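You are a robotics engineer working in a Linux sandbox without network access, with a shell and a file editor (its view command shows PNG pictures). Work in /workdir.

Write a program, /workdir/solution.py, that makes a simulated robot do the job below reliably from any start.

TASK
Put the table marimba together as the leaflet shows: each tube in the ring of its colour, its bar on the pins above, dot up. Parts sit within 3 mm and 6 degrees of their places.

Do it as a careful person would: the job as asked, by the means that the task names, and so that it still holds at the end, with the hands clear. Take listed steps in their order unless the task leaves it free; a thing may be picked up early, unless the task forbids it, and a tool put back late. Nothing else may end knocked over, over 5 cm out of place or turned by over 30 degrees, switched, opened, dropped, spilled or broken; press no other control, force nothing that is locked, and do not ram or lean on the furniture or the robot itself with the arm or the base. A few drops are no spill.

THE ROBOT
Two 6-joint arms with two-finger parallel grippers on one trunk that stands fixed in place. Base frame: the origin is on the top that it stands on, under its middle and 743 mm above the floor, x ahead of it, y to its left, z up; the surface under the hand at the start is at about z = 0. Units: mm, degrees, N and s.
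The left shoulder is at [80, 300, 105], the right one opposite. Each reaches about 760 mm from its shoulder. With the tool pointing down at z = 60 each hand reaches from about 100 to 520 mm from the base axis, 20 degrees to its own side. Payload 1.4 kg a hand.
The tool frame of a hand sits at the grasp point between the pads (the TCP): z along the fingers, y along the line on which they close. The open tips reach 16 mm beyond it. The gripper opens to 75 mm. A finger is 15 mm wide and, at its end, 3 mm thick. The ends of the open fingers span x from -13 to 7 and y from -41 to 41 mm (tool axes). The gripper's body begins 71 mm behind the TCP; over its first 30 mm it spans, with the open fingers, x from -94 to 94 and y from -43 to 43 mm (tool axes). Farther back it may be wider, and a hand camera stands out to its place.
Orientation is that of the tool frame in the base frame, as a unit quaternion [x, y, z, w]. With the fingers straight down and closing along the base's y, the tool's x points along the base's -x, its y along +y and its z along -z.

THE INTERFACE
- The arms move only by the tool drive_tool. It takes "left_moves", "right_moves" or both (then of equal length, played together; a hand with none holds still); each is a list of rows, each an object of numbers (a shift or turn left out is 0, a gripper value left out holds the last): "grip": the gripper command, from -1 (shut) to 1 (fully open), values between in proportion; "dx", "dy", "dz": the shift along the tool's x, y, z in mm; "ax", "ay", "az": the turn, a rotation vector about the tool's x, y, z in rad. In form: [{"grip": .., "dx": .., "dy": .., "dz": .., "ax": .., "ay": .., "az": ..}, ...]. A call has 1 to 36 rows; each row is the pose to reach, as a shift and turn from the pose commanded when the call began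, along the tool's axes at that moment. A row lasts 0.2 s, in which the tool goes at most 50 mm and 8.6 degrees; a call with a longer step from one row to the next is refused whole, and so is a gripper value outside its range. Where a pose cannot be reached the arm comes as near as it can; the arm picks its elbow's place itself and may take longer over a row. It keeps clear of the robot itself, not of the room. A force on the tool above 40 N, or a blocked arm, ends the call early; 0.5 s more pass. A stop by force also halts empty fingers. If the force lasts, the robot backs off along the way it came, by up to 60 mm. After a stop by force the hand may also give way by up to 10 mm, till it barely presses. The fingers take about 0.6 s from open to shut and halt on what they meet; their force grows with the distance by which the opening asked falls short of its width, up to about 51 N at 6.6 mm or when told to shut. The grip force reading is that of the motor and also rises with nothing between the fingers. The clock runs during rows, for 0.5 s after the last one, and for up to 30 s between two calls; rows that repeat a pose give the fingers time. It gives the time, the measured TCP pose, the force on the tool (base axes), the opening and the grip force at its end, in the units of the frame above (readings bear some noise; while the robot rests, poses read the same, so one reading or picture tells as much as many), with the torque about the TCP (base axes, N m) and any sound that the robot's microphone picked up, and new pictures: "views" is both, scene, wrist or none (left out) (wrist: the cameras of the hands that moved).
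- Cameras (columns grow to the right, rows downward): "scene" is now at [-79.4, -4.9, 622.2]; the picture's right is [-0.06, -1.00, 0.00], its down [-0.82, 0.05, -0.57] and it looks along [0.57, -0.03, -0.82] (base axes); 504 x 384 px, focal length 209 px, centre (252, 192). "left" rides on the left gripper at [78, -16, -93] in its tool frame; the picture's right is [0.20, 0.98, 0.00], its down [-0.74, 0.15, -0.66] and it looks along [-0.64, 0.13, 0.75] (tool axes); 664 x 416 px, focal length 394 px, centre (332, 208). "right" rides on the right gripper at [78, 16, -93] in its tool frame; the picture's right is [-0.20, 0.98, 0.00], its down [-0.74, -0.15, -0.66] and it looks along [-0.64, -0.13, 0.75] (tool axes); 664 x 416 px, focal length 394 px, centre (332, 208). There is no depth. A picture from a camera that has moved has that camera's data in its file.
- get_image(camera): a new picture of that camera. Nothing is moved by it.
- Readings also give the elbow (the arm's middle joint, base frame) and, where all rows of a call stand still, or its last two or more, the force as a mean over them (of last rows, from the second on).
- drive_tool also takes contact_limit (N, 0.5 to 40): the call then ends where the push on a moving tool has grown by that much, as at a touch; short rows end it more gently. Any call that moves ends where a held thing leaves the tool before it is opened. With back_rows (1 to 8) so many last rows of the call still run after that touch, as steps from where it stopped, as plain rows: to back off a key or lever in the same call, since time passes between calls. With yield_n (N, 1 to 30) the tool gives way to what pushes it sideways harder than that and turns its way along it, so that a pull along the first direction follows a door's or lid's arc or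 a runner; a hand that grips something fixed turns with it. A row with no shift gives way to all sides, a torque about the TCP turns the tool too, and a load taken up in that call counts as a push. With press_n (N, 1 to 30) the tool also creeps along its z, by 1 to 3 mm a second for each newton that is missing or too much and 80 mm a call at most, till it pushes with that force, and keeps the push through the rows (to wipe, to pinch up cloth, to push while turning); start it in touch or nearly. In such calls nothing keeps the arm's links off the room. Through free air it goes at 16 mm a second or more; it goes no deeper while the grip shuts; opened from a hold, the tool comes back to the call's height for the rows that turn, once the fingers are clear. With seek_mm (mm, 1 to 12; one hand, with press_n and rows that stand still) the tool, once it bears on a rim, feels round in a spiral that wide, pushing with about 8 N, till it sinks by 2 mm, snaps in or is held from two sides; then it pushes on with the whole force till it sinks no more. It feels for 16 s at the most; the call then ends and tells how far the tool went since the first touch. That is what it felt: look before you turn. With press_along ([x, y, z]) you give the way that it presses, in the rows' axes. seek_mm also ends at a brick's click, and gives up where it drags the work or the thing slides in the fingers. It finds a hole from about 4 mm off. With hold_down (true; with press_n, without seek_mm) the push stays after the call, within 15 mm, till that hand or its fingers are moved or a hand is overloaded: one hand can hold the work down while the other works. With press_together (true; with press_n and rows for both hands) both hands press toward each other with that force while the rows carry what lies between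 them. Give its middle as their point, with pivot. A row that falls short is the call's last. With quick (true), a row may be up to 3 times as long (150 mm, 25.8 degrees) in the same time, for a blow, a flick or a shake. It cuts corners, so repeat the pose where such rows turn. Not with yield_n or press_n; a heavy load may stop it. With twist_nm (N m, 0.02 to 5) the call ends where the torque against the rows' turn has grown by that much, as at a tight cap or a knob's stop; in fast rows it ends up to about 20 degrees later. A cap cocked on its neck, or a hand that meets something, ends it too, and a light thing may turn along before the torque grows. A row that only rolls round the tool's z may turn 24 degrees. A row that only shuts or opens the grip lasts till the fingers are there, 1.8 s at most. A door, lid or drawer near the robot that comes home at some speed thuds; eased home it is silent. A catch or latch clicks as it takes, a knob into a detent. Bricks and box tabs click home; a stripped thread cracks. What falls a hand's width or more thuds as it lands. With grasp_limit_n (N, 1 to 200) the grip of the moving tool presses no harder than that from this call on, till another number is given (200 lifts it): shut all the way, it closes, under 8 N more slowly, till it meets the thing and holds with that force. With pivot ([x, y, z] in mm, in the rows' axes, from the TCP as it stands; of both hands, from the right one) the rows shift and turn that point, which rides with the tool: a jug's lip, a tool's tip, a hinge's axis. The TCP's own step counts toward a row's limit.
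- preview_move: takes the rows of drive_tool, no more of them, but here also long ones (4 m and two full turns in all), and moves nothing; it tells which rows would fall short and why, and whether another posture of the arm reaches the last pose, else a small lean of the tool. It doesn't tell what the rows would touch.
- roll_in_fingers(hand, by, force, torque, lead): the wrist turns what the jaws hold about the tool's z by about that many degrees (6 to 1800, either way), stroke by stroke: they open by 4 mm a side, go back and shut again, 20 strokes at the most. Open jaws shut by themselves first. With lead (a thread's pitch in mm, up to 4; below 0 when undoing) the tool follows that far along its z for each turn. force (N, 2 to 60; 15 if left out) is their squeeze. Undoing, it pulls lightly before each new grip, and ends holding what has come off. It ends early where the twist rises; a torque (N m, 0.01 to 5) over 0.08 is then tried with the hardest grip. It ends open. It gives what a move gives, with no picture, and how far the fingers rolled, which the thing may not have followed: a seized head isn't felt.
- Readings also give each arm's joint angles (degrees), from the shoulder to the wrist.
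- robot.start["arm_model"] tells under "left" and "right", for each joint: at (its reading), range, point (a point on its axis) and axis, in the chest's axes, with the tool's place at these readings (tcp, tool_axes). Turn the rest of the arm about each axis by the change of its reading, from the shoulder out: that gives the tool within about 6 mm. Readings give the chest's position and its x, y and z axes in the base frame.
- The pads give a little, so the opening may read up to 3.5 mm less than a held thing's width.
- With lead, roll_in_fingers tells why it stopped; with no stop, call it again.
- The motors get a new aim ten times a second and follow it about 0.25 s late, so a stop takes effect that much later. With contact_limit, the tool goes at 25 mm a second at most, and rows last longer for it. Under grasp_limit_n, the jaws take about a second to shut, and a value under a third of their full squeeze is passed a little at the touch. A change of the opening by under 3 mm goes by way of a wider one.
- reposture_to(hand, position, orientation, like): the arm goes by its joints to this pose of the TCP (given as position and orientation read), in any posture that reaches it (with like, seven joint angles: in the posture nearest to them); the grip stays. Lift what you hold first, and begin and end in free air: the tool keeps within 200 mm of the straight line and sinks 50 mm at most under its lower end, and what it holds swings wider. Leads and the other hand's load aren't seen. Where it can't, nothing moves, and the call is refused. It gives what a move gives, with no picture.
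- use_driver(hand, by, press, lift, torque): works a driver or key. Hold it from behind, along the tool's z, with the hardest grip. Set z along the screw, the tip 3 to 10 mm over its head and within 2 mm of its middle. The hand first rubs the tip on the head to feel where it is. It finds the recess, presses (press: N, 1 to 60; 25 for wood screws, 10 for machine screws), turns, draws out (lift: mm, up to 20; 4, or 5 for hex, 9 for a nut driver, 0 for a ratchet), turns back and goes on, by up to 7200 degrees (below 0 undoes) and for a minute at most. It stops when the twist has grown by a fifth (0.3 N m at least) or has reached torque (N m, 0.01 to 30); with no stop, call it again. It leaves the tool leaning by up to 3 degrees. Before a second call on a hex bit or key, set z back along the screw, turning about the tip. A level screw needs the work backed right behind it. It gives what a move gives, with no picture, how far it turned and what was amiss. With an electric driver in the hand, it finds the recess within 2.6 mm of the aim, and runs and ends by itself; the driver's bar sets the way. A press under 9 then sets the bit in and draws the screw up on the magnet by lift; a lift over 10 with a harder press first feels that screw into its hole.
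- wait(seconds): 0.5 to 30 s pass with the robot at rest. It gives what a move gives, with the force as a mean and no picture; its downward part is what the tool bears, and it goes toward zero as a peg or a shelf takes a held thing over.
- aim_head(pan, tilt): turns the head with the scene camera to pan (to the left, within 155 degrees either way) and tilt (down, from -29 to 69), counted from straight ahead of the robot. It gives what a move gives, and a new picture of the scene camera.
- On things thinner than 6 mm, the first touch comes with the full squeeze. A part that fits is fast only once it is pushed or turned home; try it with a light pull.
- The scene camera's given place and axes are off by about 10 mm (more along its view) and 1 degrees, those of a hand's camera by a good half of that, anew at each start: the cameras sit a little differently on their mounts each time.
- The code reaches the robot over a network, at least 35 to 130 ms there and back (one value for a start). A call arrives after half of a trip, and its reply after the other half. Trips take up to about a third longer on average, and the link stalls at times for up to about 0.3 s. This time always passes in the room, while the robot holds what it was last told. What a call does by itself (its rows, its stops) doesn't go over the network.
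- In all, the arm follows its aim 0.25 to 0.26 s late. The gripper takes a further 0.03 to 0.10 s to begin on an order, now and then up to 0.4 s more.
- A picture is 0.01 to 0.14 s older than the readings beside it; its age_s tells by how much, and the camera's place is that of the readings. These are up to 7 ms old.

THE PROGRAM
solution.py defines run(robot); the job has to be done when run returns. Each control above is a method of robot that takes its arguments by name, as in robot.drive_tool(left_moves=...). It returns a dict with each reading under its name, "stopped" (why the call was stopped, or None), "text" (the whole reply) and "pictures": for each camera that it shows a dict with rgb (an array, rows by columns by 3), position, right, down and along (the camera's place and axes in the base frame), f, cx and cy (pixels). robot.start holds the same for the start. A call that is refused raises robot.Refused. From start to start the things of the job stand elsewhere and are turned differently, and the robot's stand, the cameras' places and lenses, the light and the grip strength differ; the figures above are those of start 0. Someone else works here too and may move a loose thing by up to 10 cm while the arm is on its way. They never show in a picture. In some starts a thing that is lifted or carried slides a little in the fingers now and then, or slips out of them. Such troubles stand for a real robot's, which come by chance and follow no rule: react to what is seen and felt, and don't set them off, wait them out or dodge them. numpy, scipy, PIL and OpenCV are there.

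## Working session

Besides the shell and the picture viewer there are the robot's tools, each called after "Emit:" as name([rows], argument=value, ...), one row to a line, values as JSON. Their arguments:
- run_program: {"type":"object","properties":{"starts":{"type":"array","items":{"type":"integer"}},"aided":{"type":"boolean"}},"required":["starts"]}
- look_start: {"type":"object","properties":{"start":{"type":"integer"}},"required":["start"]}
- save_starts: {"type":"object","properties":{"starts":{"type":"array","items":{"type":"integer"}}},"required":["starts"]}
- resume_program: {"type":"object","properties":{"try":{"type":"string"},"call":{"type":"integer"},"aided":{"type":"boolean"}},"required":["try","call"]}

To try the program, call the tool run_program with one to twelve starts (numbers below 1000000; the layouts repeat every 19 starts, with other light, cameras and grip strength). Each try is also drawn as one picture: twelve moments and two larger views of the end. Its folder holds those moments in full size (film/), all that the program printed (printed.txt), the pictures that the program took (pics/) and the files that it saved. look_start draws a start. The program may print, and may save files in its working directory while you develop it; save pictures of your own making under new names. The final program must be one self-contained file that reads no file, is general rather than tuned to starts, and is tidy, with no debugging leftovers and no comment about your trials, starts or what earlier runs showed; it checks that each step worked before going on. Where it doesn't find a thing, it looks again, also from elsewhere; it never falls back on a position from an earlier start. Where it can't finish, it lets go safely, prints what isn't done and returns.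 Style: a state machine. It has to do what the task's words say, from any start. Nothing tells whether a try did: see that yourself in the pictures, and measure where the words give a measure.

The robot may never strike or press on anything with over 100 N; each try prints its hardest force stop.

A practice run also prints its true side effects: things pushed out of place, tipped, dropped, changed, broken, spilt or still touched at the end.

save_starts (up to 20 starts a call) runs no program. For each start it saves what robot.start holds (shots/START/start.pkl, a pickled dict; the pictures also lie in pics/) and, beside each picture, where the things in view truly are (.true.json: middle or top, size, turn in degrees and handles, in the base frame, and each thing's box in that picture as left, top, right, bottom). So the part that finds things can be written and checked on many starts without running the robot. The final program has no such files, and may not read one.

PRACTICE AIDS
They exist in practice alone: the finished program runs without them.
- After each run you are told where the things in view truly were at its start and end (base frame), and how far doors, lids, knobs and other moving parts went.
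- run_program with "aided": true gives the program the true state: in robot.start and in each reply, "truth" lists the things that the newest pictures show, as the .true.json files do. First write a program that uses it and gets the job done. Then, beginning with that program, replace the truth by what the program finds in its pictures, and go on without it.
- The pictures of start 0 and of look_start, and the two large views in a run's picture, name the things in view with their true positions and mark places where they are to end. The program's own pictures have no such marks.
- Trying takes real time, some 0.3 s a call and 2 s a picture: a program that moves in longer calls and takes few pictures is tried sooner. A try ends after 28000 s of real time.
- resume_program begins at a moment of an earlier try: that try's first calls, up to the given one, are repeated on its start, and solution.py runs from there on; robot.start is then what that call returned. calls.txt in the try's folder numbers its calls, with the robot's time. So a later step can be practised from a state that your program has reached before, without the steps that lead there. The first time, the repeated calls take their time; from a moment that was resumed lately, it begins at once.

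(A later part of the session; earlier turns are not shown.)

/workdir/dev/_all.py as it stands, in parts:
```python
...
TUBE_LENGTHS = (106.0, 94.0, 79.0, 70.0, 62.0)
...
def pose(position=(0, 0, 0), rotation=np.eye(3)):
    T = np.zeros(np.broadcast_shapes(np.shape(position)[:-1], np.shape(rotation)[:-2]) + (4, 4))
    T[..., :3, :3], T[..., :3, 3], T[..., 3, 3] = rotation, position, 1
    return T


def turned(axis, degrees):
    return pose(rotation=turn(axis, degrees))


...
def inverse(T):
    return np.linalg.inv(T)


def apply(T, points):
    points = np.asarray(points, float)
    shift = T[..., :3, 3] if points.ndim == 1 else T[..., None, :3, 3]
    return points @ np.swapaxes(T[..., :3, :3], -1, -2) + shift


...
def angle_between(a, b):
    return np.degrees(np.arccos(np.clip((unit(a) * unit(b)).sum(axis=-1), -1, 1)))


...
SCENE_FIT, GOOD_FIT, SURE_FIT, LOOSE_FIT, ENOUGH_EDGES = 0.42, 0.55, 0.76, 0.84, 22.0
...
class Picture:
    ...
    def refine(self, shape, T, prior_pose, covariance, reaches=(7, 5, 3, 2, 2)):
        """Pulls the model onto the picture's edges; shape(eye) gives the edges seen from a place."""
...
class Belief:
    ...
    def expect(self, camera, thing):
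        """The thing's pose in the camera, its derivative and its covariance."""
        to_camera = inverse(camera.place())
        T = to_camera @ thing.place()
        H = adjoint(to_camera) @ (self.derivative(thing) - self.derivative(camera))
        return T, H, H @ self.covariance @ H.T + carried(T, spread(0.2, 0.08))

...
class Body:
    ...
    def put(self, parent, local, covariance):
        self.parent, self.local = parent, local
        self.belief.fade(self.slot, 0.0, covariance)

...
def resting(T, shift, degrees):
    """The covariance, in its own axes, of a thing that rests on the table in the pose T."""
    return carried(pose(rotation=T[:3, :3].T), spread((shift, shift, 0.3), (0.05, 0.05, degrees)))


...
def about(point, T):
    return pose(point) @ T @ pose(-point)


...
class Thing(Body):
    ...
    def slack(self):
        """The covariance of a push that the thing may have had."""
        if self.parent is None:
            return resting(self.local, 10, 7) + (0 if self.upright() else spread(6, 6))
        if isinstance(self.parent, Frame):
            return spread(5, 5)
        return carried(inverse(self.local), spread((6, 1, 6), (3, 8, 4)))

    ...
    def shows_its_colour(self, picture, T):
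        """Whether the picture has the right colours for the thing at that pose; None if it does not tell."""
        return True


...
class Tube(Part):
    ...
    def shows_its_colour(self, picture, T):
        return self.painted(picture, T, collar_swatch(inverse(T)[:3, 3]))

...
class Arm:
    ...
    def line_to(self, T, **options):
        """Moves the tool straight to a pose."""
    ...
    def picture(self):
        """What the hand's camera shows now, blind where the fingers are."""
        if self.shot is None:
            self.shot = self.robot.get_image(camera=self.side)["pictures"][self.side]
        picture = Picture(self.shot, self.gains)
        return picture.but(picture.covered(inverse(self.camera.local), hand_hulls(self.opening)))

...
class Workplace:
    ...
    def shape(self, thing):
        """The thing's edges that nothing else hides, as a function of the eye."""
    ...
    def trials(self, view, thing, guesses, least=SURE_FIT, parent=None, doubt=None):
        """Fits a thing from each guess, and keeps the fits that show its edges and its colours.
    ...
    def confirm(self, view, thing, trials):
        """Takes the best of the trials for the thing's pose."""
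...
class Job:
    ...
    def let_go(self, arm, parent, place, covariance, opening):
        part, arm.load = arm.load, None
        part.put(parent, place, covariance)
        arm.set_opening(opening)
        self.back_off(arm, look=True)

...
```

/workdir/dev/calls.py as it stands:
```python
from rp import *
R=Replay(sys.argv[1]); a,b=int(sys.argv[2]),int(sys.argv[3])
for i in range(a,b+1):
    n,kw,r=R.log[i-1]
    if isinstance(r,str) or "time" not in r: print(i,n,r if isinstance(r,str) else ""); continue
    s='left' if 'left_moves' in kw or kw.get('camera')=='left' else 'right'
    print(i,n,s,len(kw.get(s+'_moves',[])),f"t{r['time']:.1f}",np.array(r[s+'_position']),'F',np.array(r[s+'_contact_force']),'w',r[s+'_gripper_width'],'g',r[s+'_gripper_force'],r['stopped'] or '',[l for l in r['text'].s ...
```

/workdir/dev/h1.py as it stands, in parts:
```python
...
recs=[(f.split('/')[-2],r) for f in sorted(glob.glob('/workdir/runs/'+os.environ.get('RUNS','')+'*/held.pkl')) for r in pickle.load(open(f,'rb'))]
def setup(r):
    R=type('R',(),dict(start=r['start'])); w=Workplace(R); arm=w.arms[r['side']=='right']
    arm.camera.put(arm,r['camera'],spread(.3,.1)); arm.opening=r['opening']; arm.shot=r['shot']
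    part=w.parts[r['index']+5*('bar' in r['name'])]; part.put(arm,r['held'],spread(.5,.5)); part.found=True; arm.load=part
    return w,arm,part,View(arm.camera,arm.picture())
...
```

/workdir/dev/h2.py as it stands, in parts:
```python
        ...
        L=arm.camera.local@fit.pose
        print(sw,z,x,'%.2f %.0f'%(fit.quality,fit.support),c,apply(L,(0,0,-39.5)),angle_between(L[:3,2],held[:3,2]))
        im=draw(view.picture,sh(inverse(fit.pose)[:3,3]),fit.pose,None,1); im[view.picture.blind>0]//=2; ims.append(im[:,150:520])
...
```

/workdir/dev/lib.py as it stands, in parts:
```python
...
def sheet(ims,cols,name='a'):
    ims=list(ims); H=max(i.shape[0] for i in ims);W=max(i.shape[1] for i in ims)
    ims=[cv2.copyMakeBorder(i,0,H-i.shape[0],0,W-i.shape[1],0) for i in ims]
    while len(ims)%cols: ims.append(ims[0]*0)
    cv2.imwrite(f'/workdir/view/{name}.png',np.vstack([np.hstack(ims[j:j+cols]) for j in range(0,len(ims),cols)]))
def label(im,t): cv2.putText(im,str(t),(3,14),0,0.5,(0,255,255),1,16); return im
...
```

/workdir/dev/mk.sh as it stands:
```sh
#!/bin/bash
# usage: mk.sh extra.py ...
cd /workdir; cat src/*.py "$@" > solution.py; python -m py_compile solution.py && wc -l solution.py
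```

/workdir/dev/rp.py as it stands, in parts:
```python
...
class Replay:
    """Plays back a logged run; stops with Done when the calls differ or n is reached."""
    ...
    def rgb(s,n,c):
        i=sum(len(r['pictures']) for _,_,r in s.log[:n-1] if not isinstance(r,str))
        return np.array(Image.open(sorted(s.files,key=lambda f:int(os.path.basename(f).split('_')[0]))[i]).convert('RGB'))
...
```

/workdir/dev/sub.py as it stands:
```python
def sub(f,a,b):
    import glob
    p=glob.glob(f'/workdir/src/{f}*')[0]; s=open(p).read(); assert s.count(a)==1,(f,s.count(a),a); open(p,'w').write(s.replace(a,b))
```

View /workdir/view/a.png

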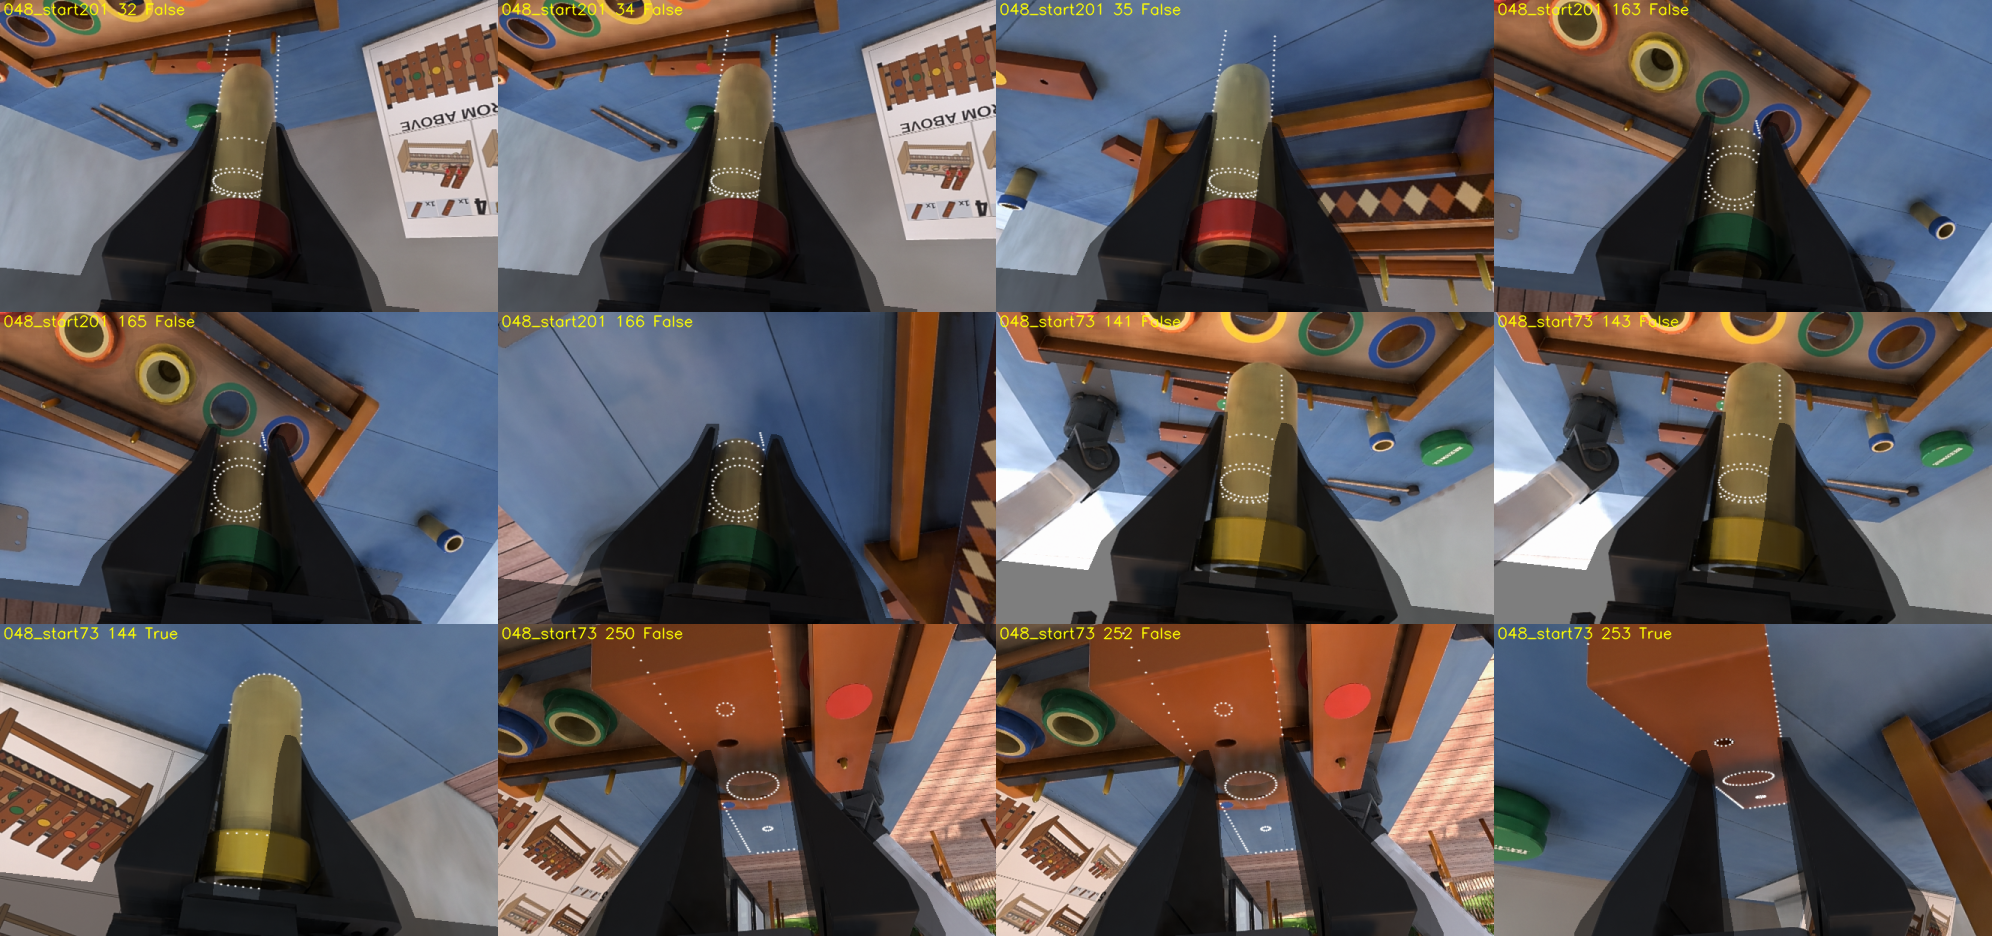

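```bash
cd /workdir/dev; cat > h3.py <<'EOF'
from h1 import *
sel=recs[int(sys.argv[1])::2]
for run,r in sel:
    if r['n'] in (89,34,165,143,252,112): continue
    w,arm,part,view=setup(r); held=r['held']; res=[]; t=time.time()
    mid=(0,0,-(TUBE_LENGTHS[part.index] if isinstance(part,Tube) else 15)/2); true=apply(inverse(r['tool']),r['truth']['centre'])
    for sw in (0,8,-8,16,-16,26,-26,38,-38):
      for z in np.arange(-52,17,4.):
        part.put(arm,about(8*Z,turned(Y,float(sw)))@pose((0,0,z))@held,part.slack())
        T,_,cov=w.belief.expect(view.camera,part); sh=w.shape(part); fit=view.picture.refine(sh,T,T,cov,(9,7,5,3,2,2))
        if fit.support>11: res.append((fit.quality**3*fit.support,sw,z,fit,part.shows_its_colour(view.picture,fit.pose)))
    print(run,r['n'],r['name'],'true',true)
    for m,sw,z,fit,c in sorted(res,key=lambda a:-a[0])[:3]:
        L=arm.camera.local@fit.pose
        print('    ',sw,z,'%.2f %.0f'%(fit.quality,fit.support),c,apply(L,mid).round(1),'%.0f'%angle_between(L[:3,2],held[:3,2]))
EOF
( python h3.py 0 > /tmp/o0 2>&1 & python h3.py 1 > /tmp/o1 2>&1; wait); cat /tmp/o0 /tmp/o1
```

```text
039_start21 189 red tube true [-34.73   2.95  17.79]
     -8 -4.0 0.55 51 True [-35.    0.1  16.7] 3
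     0 -4.0 0.55 47 True [-35.    1.7  17.9] 4
     8 -4.0 0.54 46 True [-33.9   1.   18.8] 5
039_start21 314 green tube true [23.19  2.95  7.68]
     -8 4.0 0.82 53 None [28.4 -0.5  3.5] 1
     -8 0.0 0.81 51 None [28.3 -0.6  3.5] 1
     8 4.0 0.73 45 None [28.6 -0.5  1.4] 4
040_start63 87 yellow tube true [ -1.8    1.85 -14.91]
     16 -52.0 0.92 15 None [ -7.5  -0.3 -20. ] 11
     8 -52.0 0.88 15 None [ -3.1  -0.7 -25.2] 6
     16 -48.0 0.84 14 None [ -6.5  -0.3 -21. ] 10
040_start63 90 yellow tube true [ -0.13   2.06 -14.95]
     0 -48.0 1.00 23 None [ -0.4   0.1 -24. ] 4
     -8 -52.0 1.00 16 None [  5.3  -1.2 -30. ] 8
     0 -52.0 1.00 16 None [  0.6  -0.8 -25.9] 3
048_start201 32 red tube true [10.07 -6.3  -4.83]
     0 -44.0 0.50 29 False [ 8.   0.5 -6.8] 1
     -8 -40.0 0.41 39 True [12.9 -0.1 -3.7] 10
     16 -36.0 0.45 27 False [ 9.3  0.1 -2.9] 15
048_start201 35 red tube true [11.15 -7.68 -3.56]
     -8 -40.0 0.60 55 True [1.8 0.  1.1] 13
     0 -44.0 0.44 25 False [10.2  0.4 -7.9] 1
     -16 -48.0 0.37 35 True [11.9 -0.2 -5.1] 13
048_start73 141 yellow tube true [ 10.91   2.1  -18.7 ]
     16 -36.0 0.76 33 True [  4.8   0.8 -15.9] 18
     26 -28.0 0.73 33 True [  4.6   1.6 -11.6] 14
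     16 -32.0 0.69 32 True [ 3.   1.2 -9.3] 16
048_start73 144 yellow tube true [  4.5   -6.81 -16.28]
     8 -40.0 0.90 42 True [  8.1   0.1 -17.2] 9
     26 -28.0 0.77 35 True [  4.7   1.7 -11.7] 14
     16 -32.0 0.77 35 True [ 2.9  1.3 -9.3] 16
039_start21 190 red tube true [-17.37   0.98  41.89]
     8 0.0 0.91 105 True [-15.4  -3.3  41.8] 41
     26 4.0 0.91 104 True [-15.2  -3.2  41.8] 41
     38 4.0 0.86 100 True [-14.6  -2.9  41.9] 42
039_start33 110 orange tube true [13.65 -1.39  0.16]
     0 -32.0 0.94 62 True [13.2 -0.2 -0.5] 6
     -8 -36.0 0.94 62 True [13.2 -0.2 -0.5] 6
     8 -24.0 0.93 62 True [12.2 -0.5  1. ] 7
039_start33 113 orange tube true [12.67 -2.25 -0.35]
     16 -20.0 0.95 63 True [12.3 -0.5  0.9] 7
     8 -24.0 0.93 62 True [12.3 -0.5  0.8] 7
     26 -20.0 0.93 62 True [12.2 -0.5  1. ] 7
040_start65 117 red tube true [21.36 -4.69  4.95]
     -8 -36.0 0.98 58 True [16.3  0.   7.2] 8
     0 -28.0 0.98 58 True [16.3  0.   7.2] 8
     0 -32.0 0.98 58 True [16.3  0.   7.2] 8
048_start201 163 green tube true [-27.38  -0.07 -21.94]
     38 -44.0 0.75 26 False [-21.1   0.1 -14.1] 39
     38 -40.0 0.63 22 None [-26.4  -0.3  -6.9] 43
     38 -48.0 0.55 21 False [-28.4  -0.9 -10.2] 37
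048_start201 166 green tube true [-21.48 -10.97 -18.13]
     38 -44.0 0.78 27 None [-21.5   0.4 -13.9] 39
     38 -40.0 0.68 22 None [-26.8   0.6  -7. ] 42
     38 -48.0 0.52 18 None [-29.3   1.6  -9.8] 37
048_start73 250 orange bar true [-6.42 -0.32 18.42]
     16 0.0 0.74 66 True [-5.1  0.4 17.9] 20
     16 4.0 0.74 65 True [-5.1  0.4 17.9] 20
     16 -40.0 0.66 25 None [-16.3  -1.1 -22.2] 16
048_start73 253 orange bar true [-5.83  0.97 17.79]
     16 -4.0 0.91 87 False [-5.1  0.3 18.1] 19
     16 4.0 0.81 79 False [-5.   0.1 18.2] 19
     16 0.0 0.81 79 False [-5.1  0.1 18.2] 19
```

```bash
cd /workdir/dev; cat > t1.py <<'EOF'
from rp import *
ims=[]
for run,ns,key in (('048_start201',(35,39,166,170),''),('048_start74',(44,49,158,161),'')):
  R=Replay(run)
  for n in ns:
    while not R.log[n-1][2]['pictures']: n-=1
    r=R.log[n-1][2]; c=list(r['pictures'])
    ims.append(label(cv2.resize(R.rgb(n,c[0])[:,:,::-1],None,fx=.72,fy=.72,interpolation=cv2.INTER_AREA),f'{run} {n}')); print(run,n,[ (t['name'][:6],t['centre']) for t in r.get('truth',[]) if 'tube' in t['name']], r.get('left_position'),r.get('right_position'))
sheet(ims,4)
EOF
python t1.py; python calls.py 048_start201 35 39;  python calls.py 048_start74 42 49; awk '/^\[(3[0-9]|4[0-9]|5[0-9]|15[0-9]|16[0-9]) /||/!!/' ../runs/048_start74/trace.txt | cut -c1-120 | head -40
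```

```text
048_start201 35 [('red-co', [143.0, 105.0, 122.0]), ('orange', [323.0, -231.0, 47.0]), ('yellow', [165.0, 269.0, 40.0]), ('green-', [284.0, 300.0, 35.0]), ('blue-c', [203.0, -376.0, 31.0])] [149.6, 111.1, 120.4] [245.6, -386.4, 275.3]
048_start201 39 [('red-co', [114.0, 133.0, 17.0]), ('orange', [323.0, -231.0, 47.0]), ('yellow', [165.0, 269.0, 40.0]), ('green-', [284.0, 300.0, 35.0]), ('blue-c', [203.0, -376.0, 31.0])] [136.3, 124.5, 106.0] [245.4, -386.5, 275.2]
048_start201 166 [('red-co', [343.0, 176.0, 85.0]), ('orange', [331.0, 122.0, 91.0]), ('yellow', [319.0, 68.0, 99.0]), ('green-', [141.0, 90.0, 101.0]), ('blue-c', [203.0, -376.0, 31.0])] [157.5, 111.6, 90.4] [243.2, -387.2, 275.6]
048_start201 170 [('red-co', [343.0, 176.0, 85.0]), ('orange', [331.0, 122.0, 91.0]), ('yellow', [319.0, 68.0, 99.0]), ('green-', [146.0, 97.0, 35.0]), ('blue-c', [203.0, -376.0, 31.0])] [146.6, 100.4, 75.9] [243.1, -387.1, 275.6]
048_start74 43 [('red-co', [199.0, -185.0, 76.0]), ('orange', [121.0, -121.0, 47.0]), ('yellow', [534.0, 508.0, 40.0]), ('green-', [342.0, 411.0, 35.0]), ('blue-c', [-91.0, -60.0, 31.0])] [198.9, -188.7, 120.6] [245.7, -388.1, 283.3]
048_start74 49 [('red-co', [205.0, -188.0, 53.0]), ('orange', [121.0, -121.0, 47.0]), ('yellow', [534.0, 508.0, 40.0]), ('green-', [342.0, 411.0, 35.0]), ('blue-c', [-91.0, -60.0, 31.0])] [194.1, -138.7, 123.7] [245.7, -388.1, 283.3]
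048_start74 158 [('red-co', [460.0, 280.0, 85.0]), ('orange', [426.0, 237.0, 91.0]), ('yellow', [391.0, 193.0, 99.0]), ('green-', [358.0, 148.0, 103.0]), ('blue-c', [185.0, -89.0, 31.0])] [243.6, 389.7, 279.2] [173.4, -90.5, 77.5]
048_start74 161 [('red-co', [460.0, 280.0, 85.0]), ('orange', [426.0, 237.0, 91.0]), ('green-', [358.0, 148.0, 103.0]), ('blue-c', [125.0, -97.0, 31.0])] [170.7, -74.7, 122.7] [248.3, -386.4, 280.8]
35 drive_tool left 17 t196.7 [149.6 111.1 120.4] F [ 0.7  1.  -0.5] w 28.3 g 55.6  
36 drive_tool left 21 t219.0 [148.7 110.6  53.2] F [ 0.2 -0.1  0.9] w 28.3 g 55.8 stopped in row 19 (left hand): the force on the tool changed by as much as was asked; the commanded pose now lies on the row's line, as far along as the tool got 
37 drive_tool left 5 t220.8 [149.2 110.7  52.9] F [-0.3  0.6 -0.7] w 42.7 g 0.1  
38 drive_tool left 5 t222.4 [145.9 114.6  64.8] F [ 0.1  0.9 -0.8] w 42.7 g 0.0  
39 drive_tool left 5 t224.0 [136.3 124.5 106. ] F [ 0.8 -0.1 -0.2] w 42.7 g 0.0  
42 drive_tool left 36 t222.5 [ 183.1 -139.   206.7] F [-0.7  1.6 -0.9] w 33.6 g 56.6  
43 drive_tool left 5 t224.1 [ 198.9 -188.7  120.6] F [-0.8  2.  -1. ] w 33.6 g 56.5  
44 drive_tool left 4 t225.7 [ 202.9 -185.7   99.3] F [0.  0.5 0.2] w 33.6 g 56.2  
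45 drive_tool left 4 t227.1 [ 200.5 -186.8   99.3] F [ 0.1 -0.5 -0.4] w 33.6 g 57.0  
46 drive_tool left 4 t228.5 [ 201.8 -189.8   98.1] F [0.3 0.4 1.3] w 33.6 g 56.4  
47 drive_tool left 5 t230.1 [ 201.8 -189.7   97.9] F [-0.1 -0.2  0.9] w 47.4 g 0.1  
48 drive_tool left 5 t231.7 [ 200.6 -177.7  104.3] F [ 0.5 -0.8 -0.1] w 47.4 g 0.1  
49 drive_tool left 5 t233.3 [ 194.1 -138.7  123.7] F [ 0.9 -1.2 -0.6] w 47.4 g 0.1  
[31 171s] choose
[31 171s] fetch red tube left cost 19.8 pitch 65 spot [ 200. -190.]
[40 209s] set_down
!! [49 233s] set_down: the red tube is not where it was
[49 233s] recover
[49 233s] survey
[51 242s] choose
[51 242s] search
[54 253s] choose
[54 253s] fetch red tube left cost 7.4 pitch 25 seat
!! [78 318s] The red tube is in place.
!! [98 362s] The orange tube is in place.
!! [117 406s] The yellow tube is in place.
!! [138 454s] The green tube is in place.
[150 488s] seat
!! [152 512s] SLID blue tube 26.3 mm 21.3 deg True
[152 512s] set_down
[158 535s] choose
[158 535s] fetch blue tube left cost 4.0 pitch 10 seat
!! [161 550s] fetch: the blue tube is not where it was
[161 550s] recover
[161 550s] survey
[163 557s] choose
[163 557s] search
[166 571s] choose
[166 571s] fetch blue tube left cost 4.0 pitch 10 seat
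!! [188 623s] The blue tube is in place.
!! [199 654s] SLID red bar 1.0 mm 3.6 deg True
!! [211 674s] The red bar is in place.
!! [237 721s] The orange bar is in place.
!! [259 769s] The yellow bar is in place.
!! [278 814s] The green bar is in place.
!! [288 843s] seat: the left arm was stopped: stopped in row 11 (left hand): the held thing left the tool; the commanded
!! [304 888s] SLID blue bar 3.4 mm 1.6 deg True
!! [313 903s] The blue bar is in place.
!! [315 918s] The marimba is put together.
```

View /workdir/view/a.png

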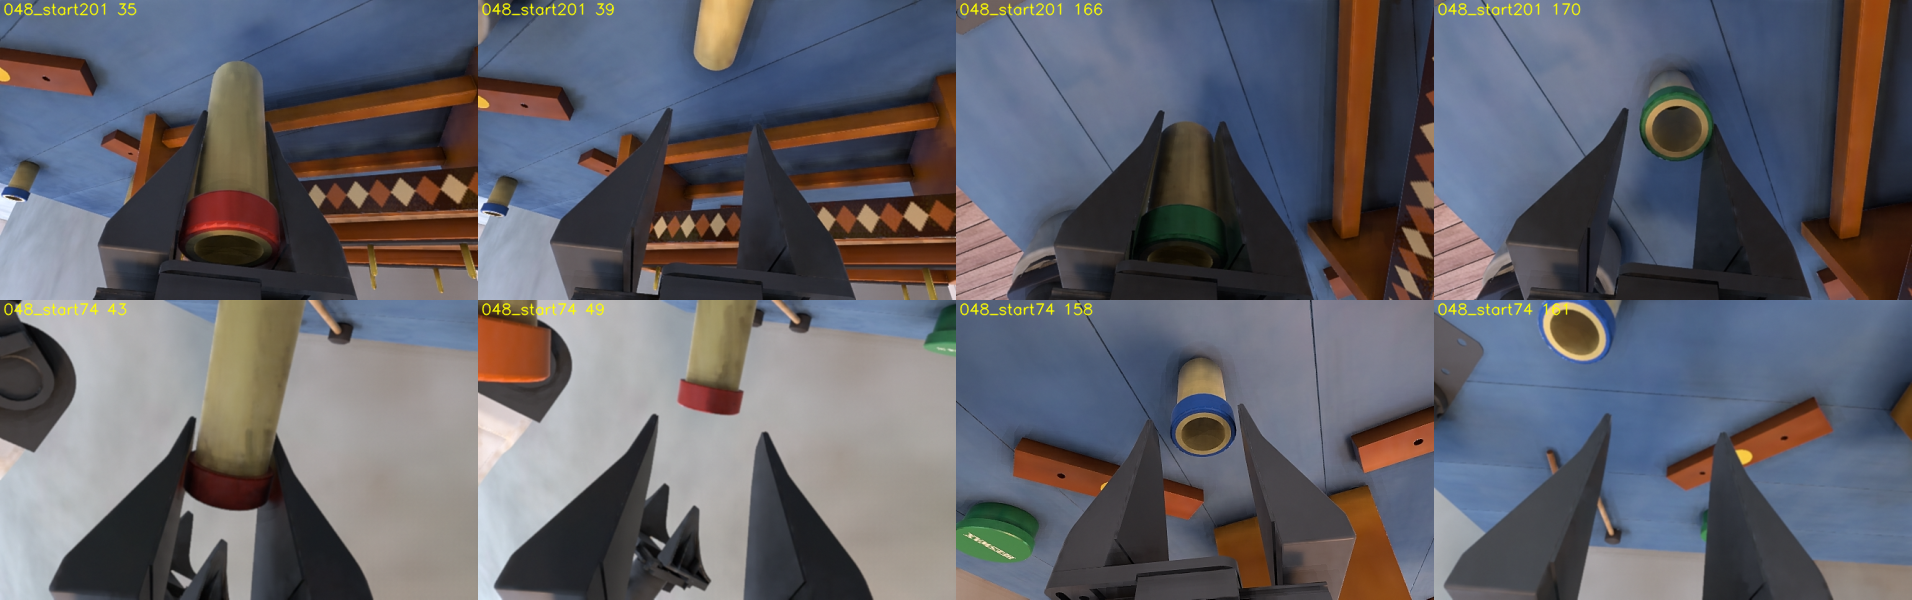

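```bash
cd /workdir/dev; cat > ed.py <<'EOF'
from sub import sub
sub('60','''        slides = pose(np.outer(np.arange(-40, 17, 4.0), Z))
        for swing in (0, 8, -8, 16, -16, 26, -26, 38, -38, 50, -50, 62, -62):
            guesses = about(8 * Z, turned(Y, swing)) @ slides @ held
            if self.confirm(view, part, self.trials(view, part, guesses, SURE_FIT, arm, part.slack())):
                return True
''','''        slides = pose(np.outer(np.arange(-44, 17, 4.0), Z))
        for swings, least in (((-17, -8, 0, 8, 17), FAIR_FIT), ((-62, -50, -38, -27, 27, 38, 50, 62), SURE_FIT)):
            guesses = (about(8 * Z, turned(Y, swings))[:, None] @ slides @ held).reshape(-1, 4, 4)
            if self.confirm(view, part, self.trials(view, part, guesses, least, arm, part.slack())):
                return True
''')
sub('20','SCENE_FIT, GOOD_FIT, SURE_FIT, LOOSE_FIT, ENOUGH_EDGES = 0.42, 0.55, 0.76, 0.84, 22.0','SCENE_FIT, GOOD_FIT, FAIR_FIT, SURE_FIT, LOOSE_FIT, ENOUGH_EDGES = 0.42, 0.55, 0.68, 0.76, 0.84, 22.0')
sub('47','''        """The upper side has its dot, and the underside is plain."""
        rise''','''        """The upper side has its dot, unless fingers hide it, and the underside is plain."""
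        if not isinstance(self.parent, (Frame, type(None))):
            return True
        rise''')
sub('70','''            arm.line_to(pose(-1.5 * Z) @ place @ inverse(part.local), pace=0.3, touching=True)
        else:
''','''            arm.line_to(pose(-1.5 * Z) @ place @ inverse(part.local), pace=0.3, touching=True)
            wider = 14
        else:
''')
sub('70','''touching=True, contact_limit=10)
        self.let_go(arm, None, place, resting(place, 3, 2), arm.opening + 14)''','''touching=True, contact_limit=10)
            wider = 24
        self.let_go(arm, None, place, resting(place, 3, 2), arm.opening + wider)''')
sub('47','''        if not isinstance(self.parent, (Frame, type(None))):''','''        if isinstance(self.parent, Arm):''')
EOF
python ed.py; python h1.py
```

```text
039_start21 189 red tube 33.3 was True now False 9.2s q 0.13 s 13 held mid [-43.05   0.    25.13] now [-43.05   0.    25.13] true [-34.73   2.95  17.79] swing 0
039_start21 190 red tube 34.1 was True now True 3.5s q 0.90 s 103 held mid [-38.02  -0.01  17.61] now [-15.27  -3.23  41.83] true [-17.37   0.98  41.89] swing 41
039_start21 314 green tube 33.7 was False now True 0.4s q 0.79 s 50 held mid [25.81  0.    1.51] now [27.42 -0.45  2.92] true [23.19  2.95  7.68] swing 1
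039_start33 110 orange tube 29.9 was False now True 3.7s q 0.93 s 62 held mid [ 7.77  0.   31.82] now [12.17 -0.44  1.09] true [13.65 -1.39  0.16] swing 7
039_start33 112 orange tube 29.9 was False now True 3.7s q 0.92 s 60 held mid [ 7.77  0.   31.82] now [13.14 -0.18 -0.45] true [13.73 -1.43 -0.06] swing 6
039_start33 113 orange tube 29.9 was False now True 3.7s q 0.93 s 62 held mid [ 7.77  0.   31.82] now [12.17 -0.43  1.01] true [12.67 -2.25 -0.35] swing 7
040_start63 87 yellow tube 28.7 was False now False 8.8s q 0.03 s 3 held mid [ 2.48  0.   25.63] now [ 2.48  0.   25.63] true [ -1.8    1.85 -14.91] swing 0
040_start63 89 yellow tube 28.7 was False now False 8.8s q 0.02 s 2 held mid [ 2.48  0.   25.63] now [ 2.48  0.   25.63] true [ -2.49   1.82 -15.85] swing 0
040_start63 90 yellow tube 28.7 was False now False 8.7s q 0.01 s 1 held mid [ 2.48  0.   25.63] now [ 2.48  0.   25.63] true [ -0.13   2.06 -14.95] swing 0
040_start65 117 red tube 30.0 was True now True 3.5s q 0.98 s 58 held mid [ 9.82  0.   37.46] now [16.31  0.01  7.21] true [21.36 -4.69  4.95] swing 8
048_start201 32 red tube 28.3 was False now False 8.9s q 0.11 s 12 held mid [ 9.82  0.   37.46] now [ 9.82  0.   37.46] true [10.07 -6.3  -4.83] swing 0
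048_start201 34 red tube 28.3 was False now False 8.9s q 0.10 s 11 held mid [ 9.82  0.   37.46] now [ 9.82  0.   37.46] true [10.38 -6.68 -5.12] swing 0
048_start201 35 red tube 28.3 was False now False 9.3s q 0.10 s 11 held mid [ 9.82  0.   37.46] now [ 9.82  0.   37.46] true [11.15 -7.68 -3.56] swing 0
048_start201 163 green tube 28.7 was False now False 9.3s q 0.03 s 2 held mid [-13.31   0.    21.29] now [-13.31   0.    21.29] true [-27.38  -0.07 -21.94] swing 0
048_start201 165 green tube 28.7 was False now False 10.3s q 0.03 s 2 held mid [-13.31   0.    21.29] now [-13.31   0.    21.29] true [-27.57  -0.   -21.32] swing 0
048_start201 166 green tube 28.7 was False now False 9.0s q 0.03 s 2 held mid [-13.31   0.    21.29] now [-13.31   0.    21.29] true [-21.48 -10.97 -18.13] swing 0
048_start73 141 yellow tube 28.5 was False now False 8.9s q 0.02 s 2 held mid [ 2.48  0.   25.63] now [ 2.48  0.   25.63] true [ 10.91   2.1  -18.7 ] swing 0
048_start73 143 yellow tube 28.5 was False now False 9.0s q 0.02 s 1 held mid [ 2.48  0.   25.63] now [ 2.48  0.   25.63] true [ 10.26   1.81 -18.32] swing 0
048_start73 144 yellow tube 28.5 was True now True 3.6s q 0.76 s 34 held mid [ 2.48  0.   25.63] now [  7.42   0.03 -17.32] true [  4.5   -6.81 -16.28] swing 11
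048_start73 250 orange bar 35.6 was False now True 4.1s q 0.75 s 72 held mid [-8.42  0.   14.95] now [-5.14  0.32 17.89] true [-6.42 -0.32 18.42] swing 20
048_start73 252 orange bar 35.6 was False now True 3.9s q 0.76 s 72 held mid [-8.42  0.   14.95] now [-5.15  0.24 17.95] true [-7.18 -0.18 18.66] swing 20
048_start73 253 orange bar 35.6 was False now True 0.4s q 0.82 s 80 held mid [-8.42  0.   14.95] now [-5.05  0.14 18.18] true [-5.83  0.97 17.79] swing 19
```

```bash
cd /workdir; dev/mk.sh dev/log.py dev/e12.py
```

```text
2567 solution.py
```

Emit:
run_program(starts=[21,55,29,206,207,208], aided=true)

```text
start 21: the program ran to its end; ended at 4873 s after 963 calls; force stops 0; side effects: none; picture: runs/049_start21/film.png
truly, at the start (base frame, mm): marimba frame middle [336.0, -14.0, 81.0], turned -89.0 degrees; red-collared tube middle [205.0, 0.0, 53.0], turned -118.0 degrees; red-dotted bar middle [117.0, -102.0, 8.0], turned -20.0 degrees; orange-collared tube middle [252.0, -574.0, 47.0], turned -155.0 degrees; orange-dotted bar middle [393.0, 202.0, 8.0], turned 94.0 degrees; yellow-collared tube middle [367.0, 266.0, 40.0], turned 55.0 degrees; yellow-dotted bar middle [344.0, -408.0, 8.0], turned 14.0 degrees; green-collared tube middle [196.0, 261.0, 35.0], turned 130.0 degrees; green-dotted bar middle [482.0, -271.0, 8.0], turned -131.0 degrees; blue-dotted bar middle [323.0, 469.0, 8.0], turned 50.0 degrees; leaflet middle [632.0, 389.0, 133.0], turned -90.0 degrees; beeswax tin lid middle [660.0, -240.0, 27.0], turned -90.0 degrees; beeswax tin middle [660.0, -240.0, 15.0], turned -90.0 degrees; marimba mallet middle [640.0, -420.0, 11.0], turned -86.0 degrees; marimba mallet middle [640.0, -470.0, 11.0], turned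 -95.0 degrees
truly, at the end (base frame, mm): marimba frame middle [336.0, -14.0, 81.0], turned -89.0 degrees; red-dotted bar middle [333.0, 99.0, 149.0], turned 91.0 degrees; orange-dotted bar middle [334.0, 43.0, 149.0], turned 91.0 degrees; yellow-collared tube middle [336.0, -13.0, 99.0], turned -29.0 degrees; yellow-dotted bar middle [430.0, -106.0, 80.0], turned 102.0 degrees; green-collared tube middle [336.0, -70.0, 103.0], turned -83.0 degrees; green-dotted bar middle [482.0, -271.0, 8.0], turned -131.0 degrees; blue-collared tube middle [338.0, -126.0, 107.0], turned 29.0 degrees; leaflet middle [632.0, 389.0, 133.0], turned -90.0 degrees
[50 244s] seat: FORCED red tube
[172 571s] seat: FORCED green tube
[214 682s] seat: FORCED blue tube
[234 746s] set_down: the right arm was stopped: stopped in row 10 (right hand): DROP
[306 936s] seat: FORCED orange bar
slid orange bar 4mm 1deg True
[382 1165s] seat: FORCED yellow bar
[422 1434s] search: not found: yellow bar
[459 1674s] search: not found: yellow bar
[497 1905s] search: not found: yellow bar
[534 2141s] search: not found: yellow bar
[574 2385s] search: not found: yellow bar
[613 2642s] search: not found: yellow bar
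[648 2858s] search: not found: yellow bar
[687 3122s] search: not found: yellow bar
[724 3361s] search: not found: yellow bar
[762 3594s] search: not found: yellow bar
[799 3815s] search: not found: yellow bar
[838 4053s] search: not found: yellow bar
[881 4329s] search: not found: yellow bar
[922 4607s] search: not found: yellow bar
[962 4866s] search: not found: yellow bar
[963 4873s] Not in place: yellow bar, green bar, blue bar

start 55: the program ran to its end; ended at 1735 s after 524 calls; force stops 0; side effects: none; picture: runs/049_start55/film.png
truly, at the start (base frame, mm): marimba frame middle [391.0, 192.0, 81.0], turned -127.0 degrees; red-collared tube middle [728.0, 461.0, 53.0], turned 108.0 degrees; red-dotted bar middle [117.0, 120.0, 8.0], turned 55.0 degrees; orange-collared tube middle [121.0, -121.0, 47.0], turned -32.0 degrees; orange-dotted bar middle [528.0, 370.0, 8.0], turned -129.0 degrees; yellow-collared tube middle [534.0, 508.0, 40.0], turned -49.0 degrees; yellow-dotted bar middle [315.0, -115.0, 8.0], turned 179.0 degrees; green-collared tube middle [342.0, 411.0, 35.0], turned 74.0 degrees; green-dotted bar middle [233.0, 322.0, 8.0], turned -40.0 degrees; blue-collared tube middle [-91.0, -60.0, 31.0], turned 111.0 degrees; blue-dotted bar middle [428.0, 563.0, 8.0], turned 2.0 degrees; beeswax tin lid middle [438.0, -212.0, 27.0], turned -135.0 degrees; beeswax tin middle [438.0, -212.0, 15.0], turned -135.0 degrees; marimba mallet middle [297.0, -326.0, 11.0], turned -131.0 degrees; marimba mallet middle [262.0, -361.0, 11.0], turned -140.0 degrees
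truly, at the end (base frame, mm): marimba frame middle [397.0, 206.0, 81.0], turned -129.0 degrees; red-collared tube middle [468.0, 292.0, 85.0], turned 43.0 degrees; red-dotted bar middle [469.0, 292.0, 149.0], turned -130.0 degrees; orange-collared tube middle [432.0, 250.0, 91.0], turned -144.0 degrees; orange-dotted bar middle [662.0, 449.0, 8.0], turned 32.0 degrees; yellow-collared tube middle [398.0, 206.0, 99.0], turned -42.0 degrees; yellow-dotted bar middle [315.0, -115.0, 8.0], turned 179.0 degrees; green-collared tube middle [362.0, 164.0, 103.0], turned 105.0 degrees; green-dotted bar middle [232.0, 323.0, 8.0], turned -40.0 degrees; blue-collared tube middle [327.0, 119.0, 107.0], turned 101.0 degrees; blue-dotted bar middle [428.0, 563.0, 8.0], turned 2.0 degrees; marimba mallet middle [262.0, -361.0, 11.0], turned -140.0 degrees; marimba mallet middle [297.0, -326.0, 11.0], turned -131.0 degrees; beeswax tin lid middle [438.0, -212.0, 27.0], turned -135.0 degrees; beeswax tin middle [438.0, -212.0, 15.0], turned -135.0 degrees
slid red tube 6mm 5deg True
[43 205s] set_down: FORCED red tube
[142 479s] seat: FORCED orange tube
slid orange tube 1mm 4deg True
[185 584s] seat: FORCED yellow tube
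[210 649s] set_down: the yellow tube is not where it was
[270 808s] seat: FORCED green tube
slid green tube 5mm 1deg True
[296 903s] set_down: the green tube is not where it was
[358 1075s] seat: FORCED red bar
[370 1118s] fetch: the red bar is not where it was
slid orange bar 4mm 4deg True
[447 1357s] set_down: FORCED orange bar
[455 1391s] choose: no hand can take the orange bar to its place
[461 1414s] choose: no hand can take the orange bar to its place
[469 1457s] choose: no hand can take the orange bar to its place
[475 1484s] choose: no hand can take the orange bar to its place
[481 1518s] choose: no hand can take the orange bar to its place
[487 1552s] choose: no hand can take the orange bar to its place
[493 1576s] choose: no hand can take the orange bar to its place
[499 1606s] choose: no hand can take the orange bar to its place
[505 1634s] choose: no hand can take the orange bar to its place
[511 1661s] choose: no hand can take the orange bar to its place
[518 1700s] choose: no hand can take the orange bar to its place
[524 1735s] choose: no hand can take the orange bar to its place
[524 1735s] Not in place: orange bar, yellow bar, green bar, blue bar

start 29: the program ran to its end; ended at 1139 s after 402 calls; force stops 0; side effects: none; picture: runs/049_start29/film.png
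truly, at the start (base frame, mm): marimba frame middle [333.0, 160.0, 81.0], turned -177.0 degrees; red-collared tube middle [481.0, 545.0, 53.0], turned -132.0 degrees; red-dotted bar middle [155.0, -138.0, 8.0], turned 36.0 degrees; orange-collared tube middle [481.0, -146.0, 47.0], turned -9.0 degrees; orange-dotted bar middle [311.0, 513.0, 8.0], turned 139.0 degrees; yellow-collared tube middle [354.0, 663.0, 40.0], turned 108.0 degrees; yellow-dotted bar middle [413.0, -350.0, 8.0], turned 90.0 degrees; green-dotted bar middle [160.0, 24.0, 8.0], turned 84.0 degrees; blue-collared tube middle [400.0, -59.0, 31.0], turned -169.0 degrees; blue-dotted bar middle [371.0, 354.0, 8.0], turned -134.0 degrees; marimba mallet middle [640.0, -270.0, 11.0], turned -95.0 degrees; marimba mallet middle [640.0, -220.0, 11.0], turned -86.0 degrees; beeswax tin lid middle [660.0, -40.0, 27.0], turned -90.0 degrees; beeswax tin middle [660.0, -40.0, 15.0], turned -90.0 degrees
truly, at the end (base frame, mm): marimba frame middle [294.0, 182.0, 81.0], turned -172.0 degrees; red-collared tube middle [406.0, 197.0, 85.0], turned -174.0 degrees; red-dotted bar middle [406.0, 198.0, 149.0], turned 8.0 degrees; orange-collared tube middle [350.0, 189.0, 91.0], turned -70.0 degrees; orange-dotted bar middle [350.0, 188.0, 149.0], turned 7.0 degrees; yellow-collared tube middle [294.0, 181.0, 99.0], turned 6.0 degrees; yellow-dotted bar middle [295.0, 182.0, 149.0], turned 7.0 degrees; green-collared tube middle [240.0, 174.0, 103.0], turned 150.0 degrees; green-dotted bar middle [239.0, 174.0, 149.0], turned -172.0 degrees; blue-collared tube middle [183.0, 167.0, 107.0], turned 172.0 degrees; blue-dotted bar middle [182.0, 167.0, 149.0], turned -172.0 degrees
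[21 105s] search: the frame is not where it was
[88 316s] seat: the right arm was stopped: stopped in row 9 (right hand): DROP
[289 789s] seat: FORCED yellow bar
slid yellow bar 11mm 3deg True
[315 874s] turn_over: the right arm was stopped: stopped in row 7 (right hand): DROP
slid yellow bar 0mm 0deg False
[318 914s] set_down: the yellow bar is not in the fingers
[373 1056s] seat: FORCED blue bar
[402 1138s] The marimba is put together.

start 206: the program ran to its end; ended at 1566 s after 500 calls; force stops 0; side effects: none; picture: runs/049_start206/film.png
truly, at the start (base frame, mm): marimba frame middle [528.0, -8.0, 81.0], turned 0.0 degrees; red-collared tube middle [282.0, 59.0, 53.0], turned 115.0 degrees; red-dotted bar middle [257.0, -324.0, 8.0], turned -87.0 degrees; orange-collared tube middle [323.0, -136.0, 47.0], turned 1.0 degrees; orange-dotted bar middle [181.0, 189.0, 8.0], turned -121.0 degrees; yellow-collared tube middle [496.0, 444.0, 40.0], turned -179.0 degrees; yellow-dotted bar middle [199.0, -485.0, 8.0], turned 38.0 degrees; green-collared tube middle [356.0, 180.0, 35.0], turned 89.0 degrees; green-dotted bar middle [149.0, -104.0, 8.0], turned -92.0 degrees; blue-collared tube middle [500.0, -204.0, 31.0], turned -26.0 degrees; blue-dotted bar middle [283.0, 335.0, 8.0], turned -103.0 degrees; leaflet middle [674.0, 327.0, 133.0], turned -82.0 degrees; beeswax tin lid middle [660.0, -240.0, 27.0], turned -90.0 degrees; beeswax tin middle [660.0, -240.0, 15.0], turned -90.0 degrees; marimba mallet middle [640.0, -420.0, 11.0], turned -86.0 degrees; marimba mallet middle [640.0, -470.0, 11.0], turned -95.0 degrees
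truly, at the end (base frame, mm): marimba frame middle [253.0, -8.0, 81.0], turned 2.0 degrees; red-dotted bar middle [142.0, -12.0, 149.0], turned -178.0 degrees; orange-collared tube middle [197.0, -10.0, 91.0], turned -28.0 degrees; orange-dotted bar middle [198.0, -10.0, 149.0], turned -178.0 degrees; yellow-collared tube middle [254.0, -9.0, 99.0], turned 93.0 degrees; yellow-dotted bar middle [254.0, -7.0, 149.0], turned -178.0 degrees; green-collared tube middle [309.0, -6.0, 103.0], turned -68.0 degrees; green-dotted bar middle [310.0, -6.0, 149.0], turned 2.0 degrees; blue-collared tube middle [366.0, -4.0, 107.0], turned 7.0 degrees; blue-dotted bar middle [366.0, -3.0, 149.0], turned -178.0 degrees
[48 247s] set_down: FORCED red tube
[68 319s] set_down: FORCED green bar
[207 745s] fetch: the fingers do not get around the green tube
[225 794s] set_down: FORCED green tube
[305 992s] seat: FORCED red bar
[332 1096s] turn_over: the right arm was stopped: stopped in row 21 (right hand): DROP
slid red bar 0mm 0deg False
[335 1119s] set_down: the red bar is not in the fingers
[375 1214s] seat: FORCED orange bar
slid green bar 4mm 7deg True
[469 1490s] seat: FORCED blue bar
[500 1566s] The marimba is put together.

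start 207: the program ran to its end; ended at 3575 s after 761 calls; force stops 0; side effects: none; picture: runs/049_start207/film.png
truly, at the start (base frame, mm): marimba frame middle [391.0, 192.0, 81.0], turned -127.0 degrees; red-collared tube middle [728.0, 461.0, 53.0], turned 108.0 degrees; red-dotted bar middle [117.0, 120.0, 8.0], turned 55.0 degrees; orange-collared tube middle [121.0, -121.0, 47.0], turned -32.0 degrees; orange-dotted bar middle [528.0, 370.0, 8.0], turned -129.0 degrees; yellow-collared tube middle [534.0, 508.0, 40.0], turned -49.0 degrees; yellow-dotted bar middle [315.0, -115.0, 8.0], turned 179.0 degrees; green-collared tube middle [342.0, 411.0, 35.0], turned 74.0 degrees; green-dotted bar middle [233.0, 322.0, 8.0], turned -40.0 degrees; blue-collared tube middle [-91.0, -60.0, 31.0], turned 111.0 degrees; blue-dotted bar middle [428.0, 563.0, 8.0], turned 2.0 degrees; beeswax tin lid middle [438.0, -212.0, 27.0], turned -135.0 degrees; beeswax tin middle [438.0, -212.0, 15.0], turned -135.0 degrees; marimba mallet middle [297.0, -326.0, 11.0], turned -131.0 degrees; marimba mallet middle [262.0, -361.0, 11.0], turned -140.0 degrees
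truly, at the end (base frame, mm): marimba frame middle [391.0, 192.0, 81.0], turned -127.0 degrees; red-dotted bar middle [459.0, 280.0, 149.0], turned 53.0 degrees; orange-dotted bar middle [426.0, 237.0, 149.0], turned -127.0 degrees; yellow-collared tube middle [392.0, 193.0, 99.0], turned -119.0 degrees; yellow-dotted bar middle [391.0, 193.0, 149.0], turned -127.0 degrees; green-collared tube middle [356.0, 147.0, 103.0], turned -59.0 degrees; green-dotted bar middle [358.0, 147.0, 149.0], turned -127.0 degrees; blue-collared tube middle [324.0, 104.0, 107.0], turned 98.0 degrees; blue-dotted bar middle [324.0, 103.0, 149.0], turned -127.0 degrees; marimba mallet middle [262.0, -361.0, 11.0], turned -140.0 degrees; marimba mallet middle [297.0, -326.0, 11.0], turned -131.0 degrees; beeswax tin lid middle [438.0, -212.0, 27.0], turned -135.0 degrees; beeswax tin middle [438.0, -212.0, 15.0], turned -135.0 degrees
[39 190s] set_down: FORCED red tube
[76 398s] search: not found: red tube
slid red tube 0mm 0deg False
slid red tube 3mm 2deg True
[181 730s] seat: FORCED green tube
[206 811s] set_down: the green tube is not where it was
[286 1048s] seat: FORCED red bar
[323 1288s] search: the frame is not where it was
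[365 1556s] search: not found: red bar
[401 1811s] search: not found: red bar
[440 2066s] search: not found: red bar
[481 2333s] search: not found: red bar
[501 2448s] search: the frame is not where it was
[542 2683s] search: not found: red bar
[583 2964s] search: not found: red bar
[603 3099s] search: the frame is not where it was
[639 3239s] set_down: the red bar is not where it was
slid orange bar 2mm 3deg True
[715 3419s] seat: FORCED green bar
[752 3531s] seat: FORCED blue bar
[761 3575s] The marimba is put together.

start 208: the program ran to its end; ended at 1015 s after 389 calls; force stops 0; side effects: none; picture: runs/049_start208/film.png
truly, at the start (base frame, mm): marimba frame middle [320.0, -10.0, 81.0], turned -2.0 degrees; red-collared tube middle [265.0, 365.0, 53.0], turned -106.0 degrees; red-dotted bar middle [387.0, -203.0, 8.0], turned 110.0 degrees; orange-collared tube middle [377.0, -449.0, 47.0], turned 74.0 degrees; orange-dotted bar middle [173.0, 183.0, 8.0], turned 113.0 degrees; yellow-collared tube middle [346.0, 402.0, 40.0], turned 73.0 degrees; yellow-dotted bar middle [233.0, -365.0, 8.0], turned 104.0 degrees; green-collared tube middle [452.0, 464.0, 35.0], turned -80.0 degrees; green-dotted bar middle [292.0, -523.0, 8.0], turned -87.0 degrees; blue-collared tube middle [253.0, -192.0, 31.0], turned -23.0 degrees; blue-dotted bar middle [433.0, 252.0, 8.0], turned -80.0 degrees; leaflet middle [654.0, 297.0, 133.0], turned -89.0 degrees; beeswax tin lid middle [660.0, -240.0, 27.0], turned -90.0 degrees; beeswax tin middle [660.0, -240.0, 15.0], turned -90.0 degrees; marimba mallet middle [640.0, -420.0, 11.0], turned -86.0 degrees; marimba mallet middle [640.0, -470.0, 11.0], turned -95.0 degrees
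truly, at the end (base frame, mm): marimba frame middle [320.0, -10.0, 81.0], turned -2.0 degrees; red-collared tube middle [208.0, -7.0, 85.0], turned -121.0 degrees; red-dotted bar middle [208.0, -6.0, 149.0], turned 178.0 degrees; orange-collared tube middle [264.0, -8.0, 91.0], turned 153.0 degrees; orange-dotted bar middle [264.0, -7.0, 149.0], turned -2.0 degrees; yellow-collared tube middle [321.0, -10.0, 99.0], turned -12.0 degrees; yellow-dotted bar middle [321.0, -9.0, 149.0], turned 178.0 degrees; green-collared tube middle [376.0, -11.0, 103.0], turned -174.0 degrees; green-dotted bar middle [376.0, -12.0, 149.0], turned -2.0 degrees; blue-collared tube middle [432.0, -12.0, 107.0], turned 10.0 degrees; blue-dotted bar middle [432.0, -14.0, 149.0], turned 179.0 degrees
[39 162s] seat: FORCED red tube
[65 231s] set_down: the red tube is not where it was
slid red tube 8mm 6deg True
[87 295s] set_down: the red tube is not where it was
[252 676s] seat: FORCED red bar
[356 922s] seat: FORCED blue bar
[389 1015s] The marimba is put together.
```

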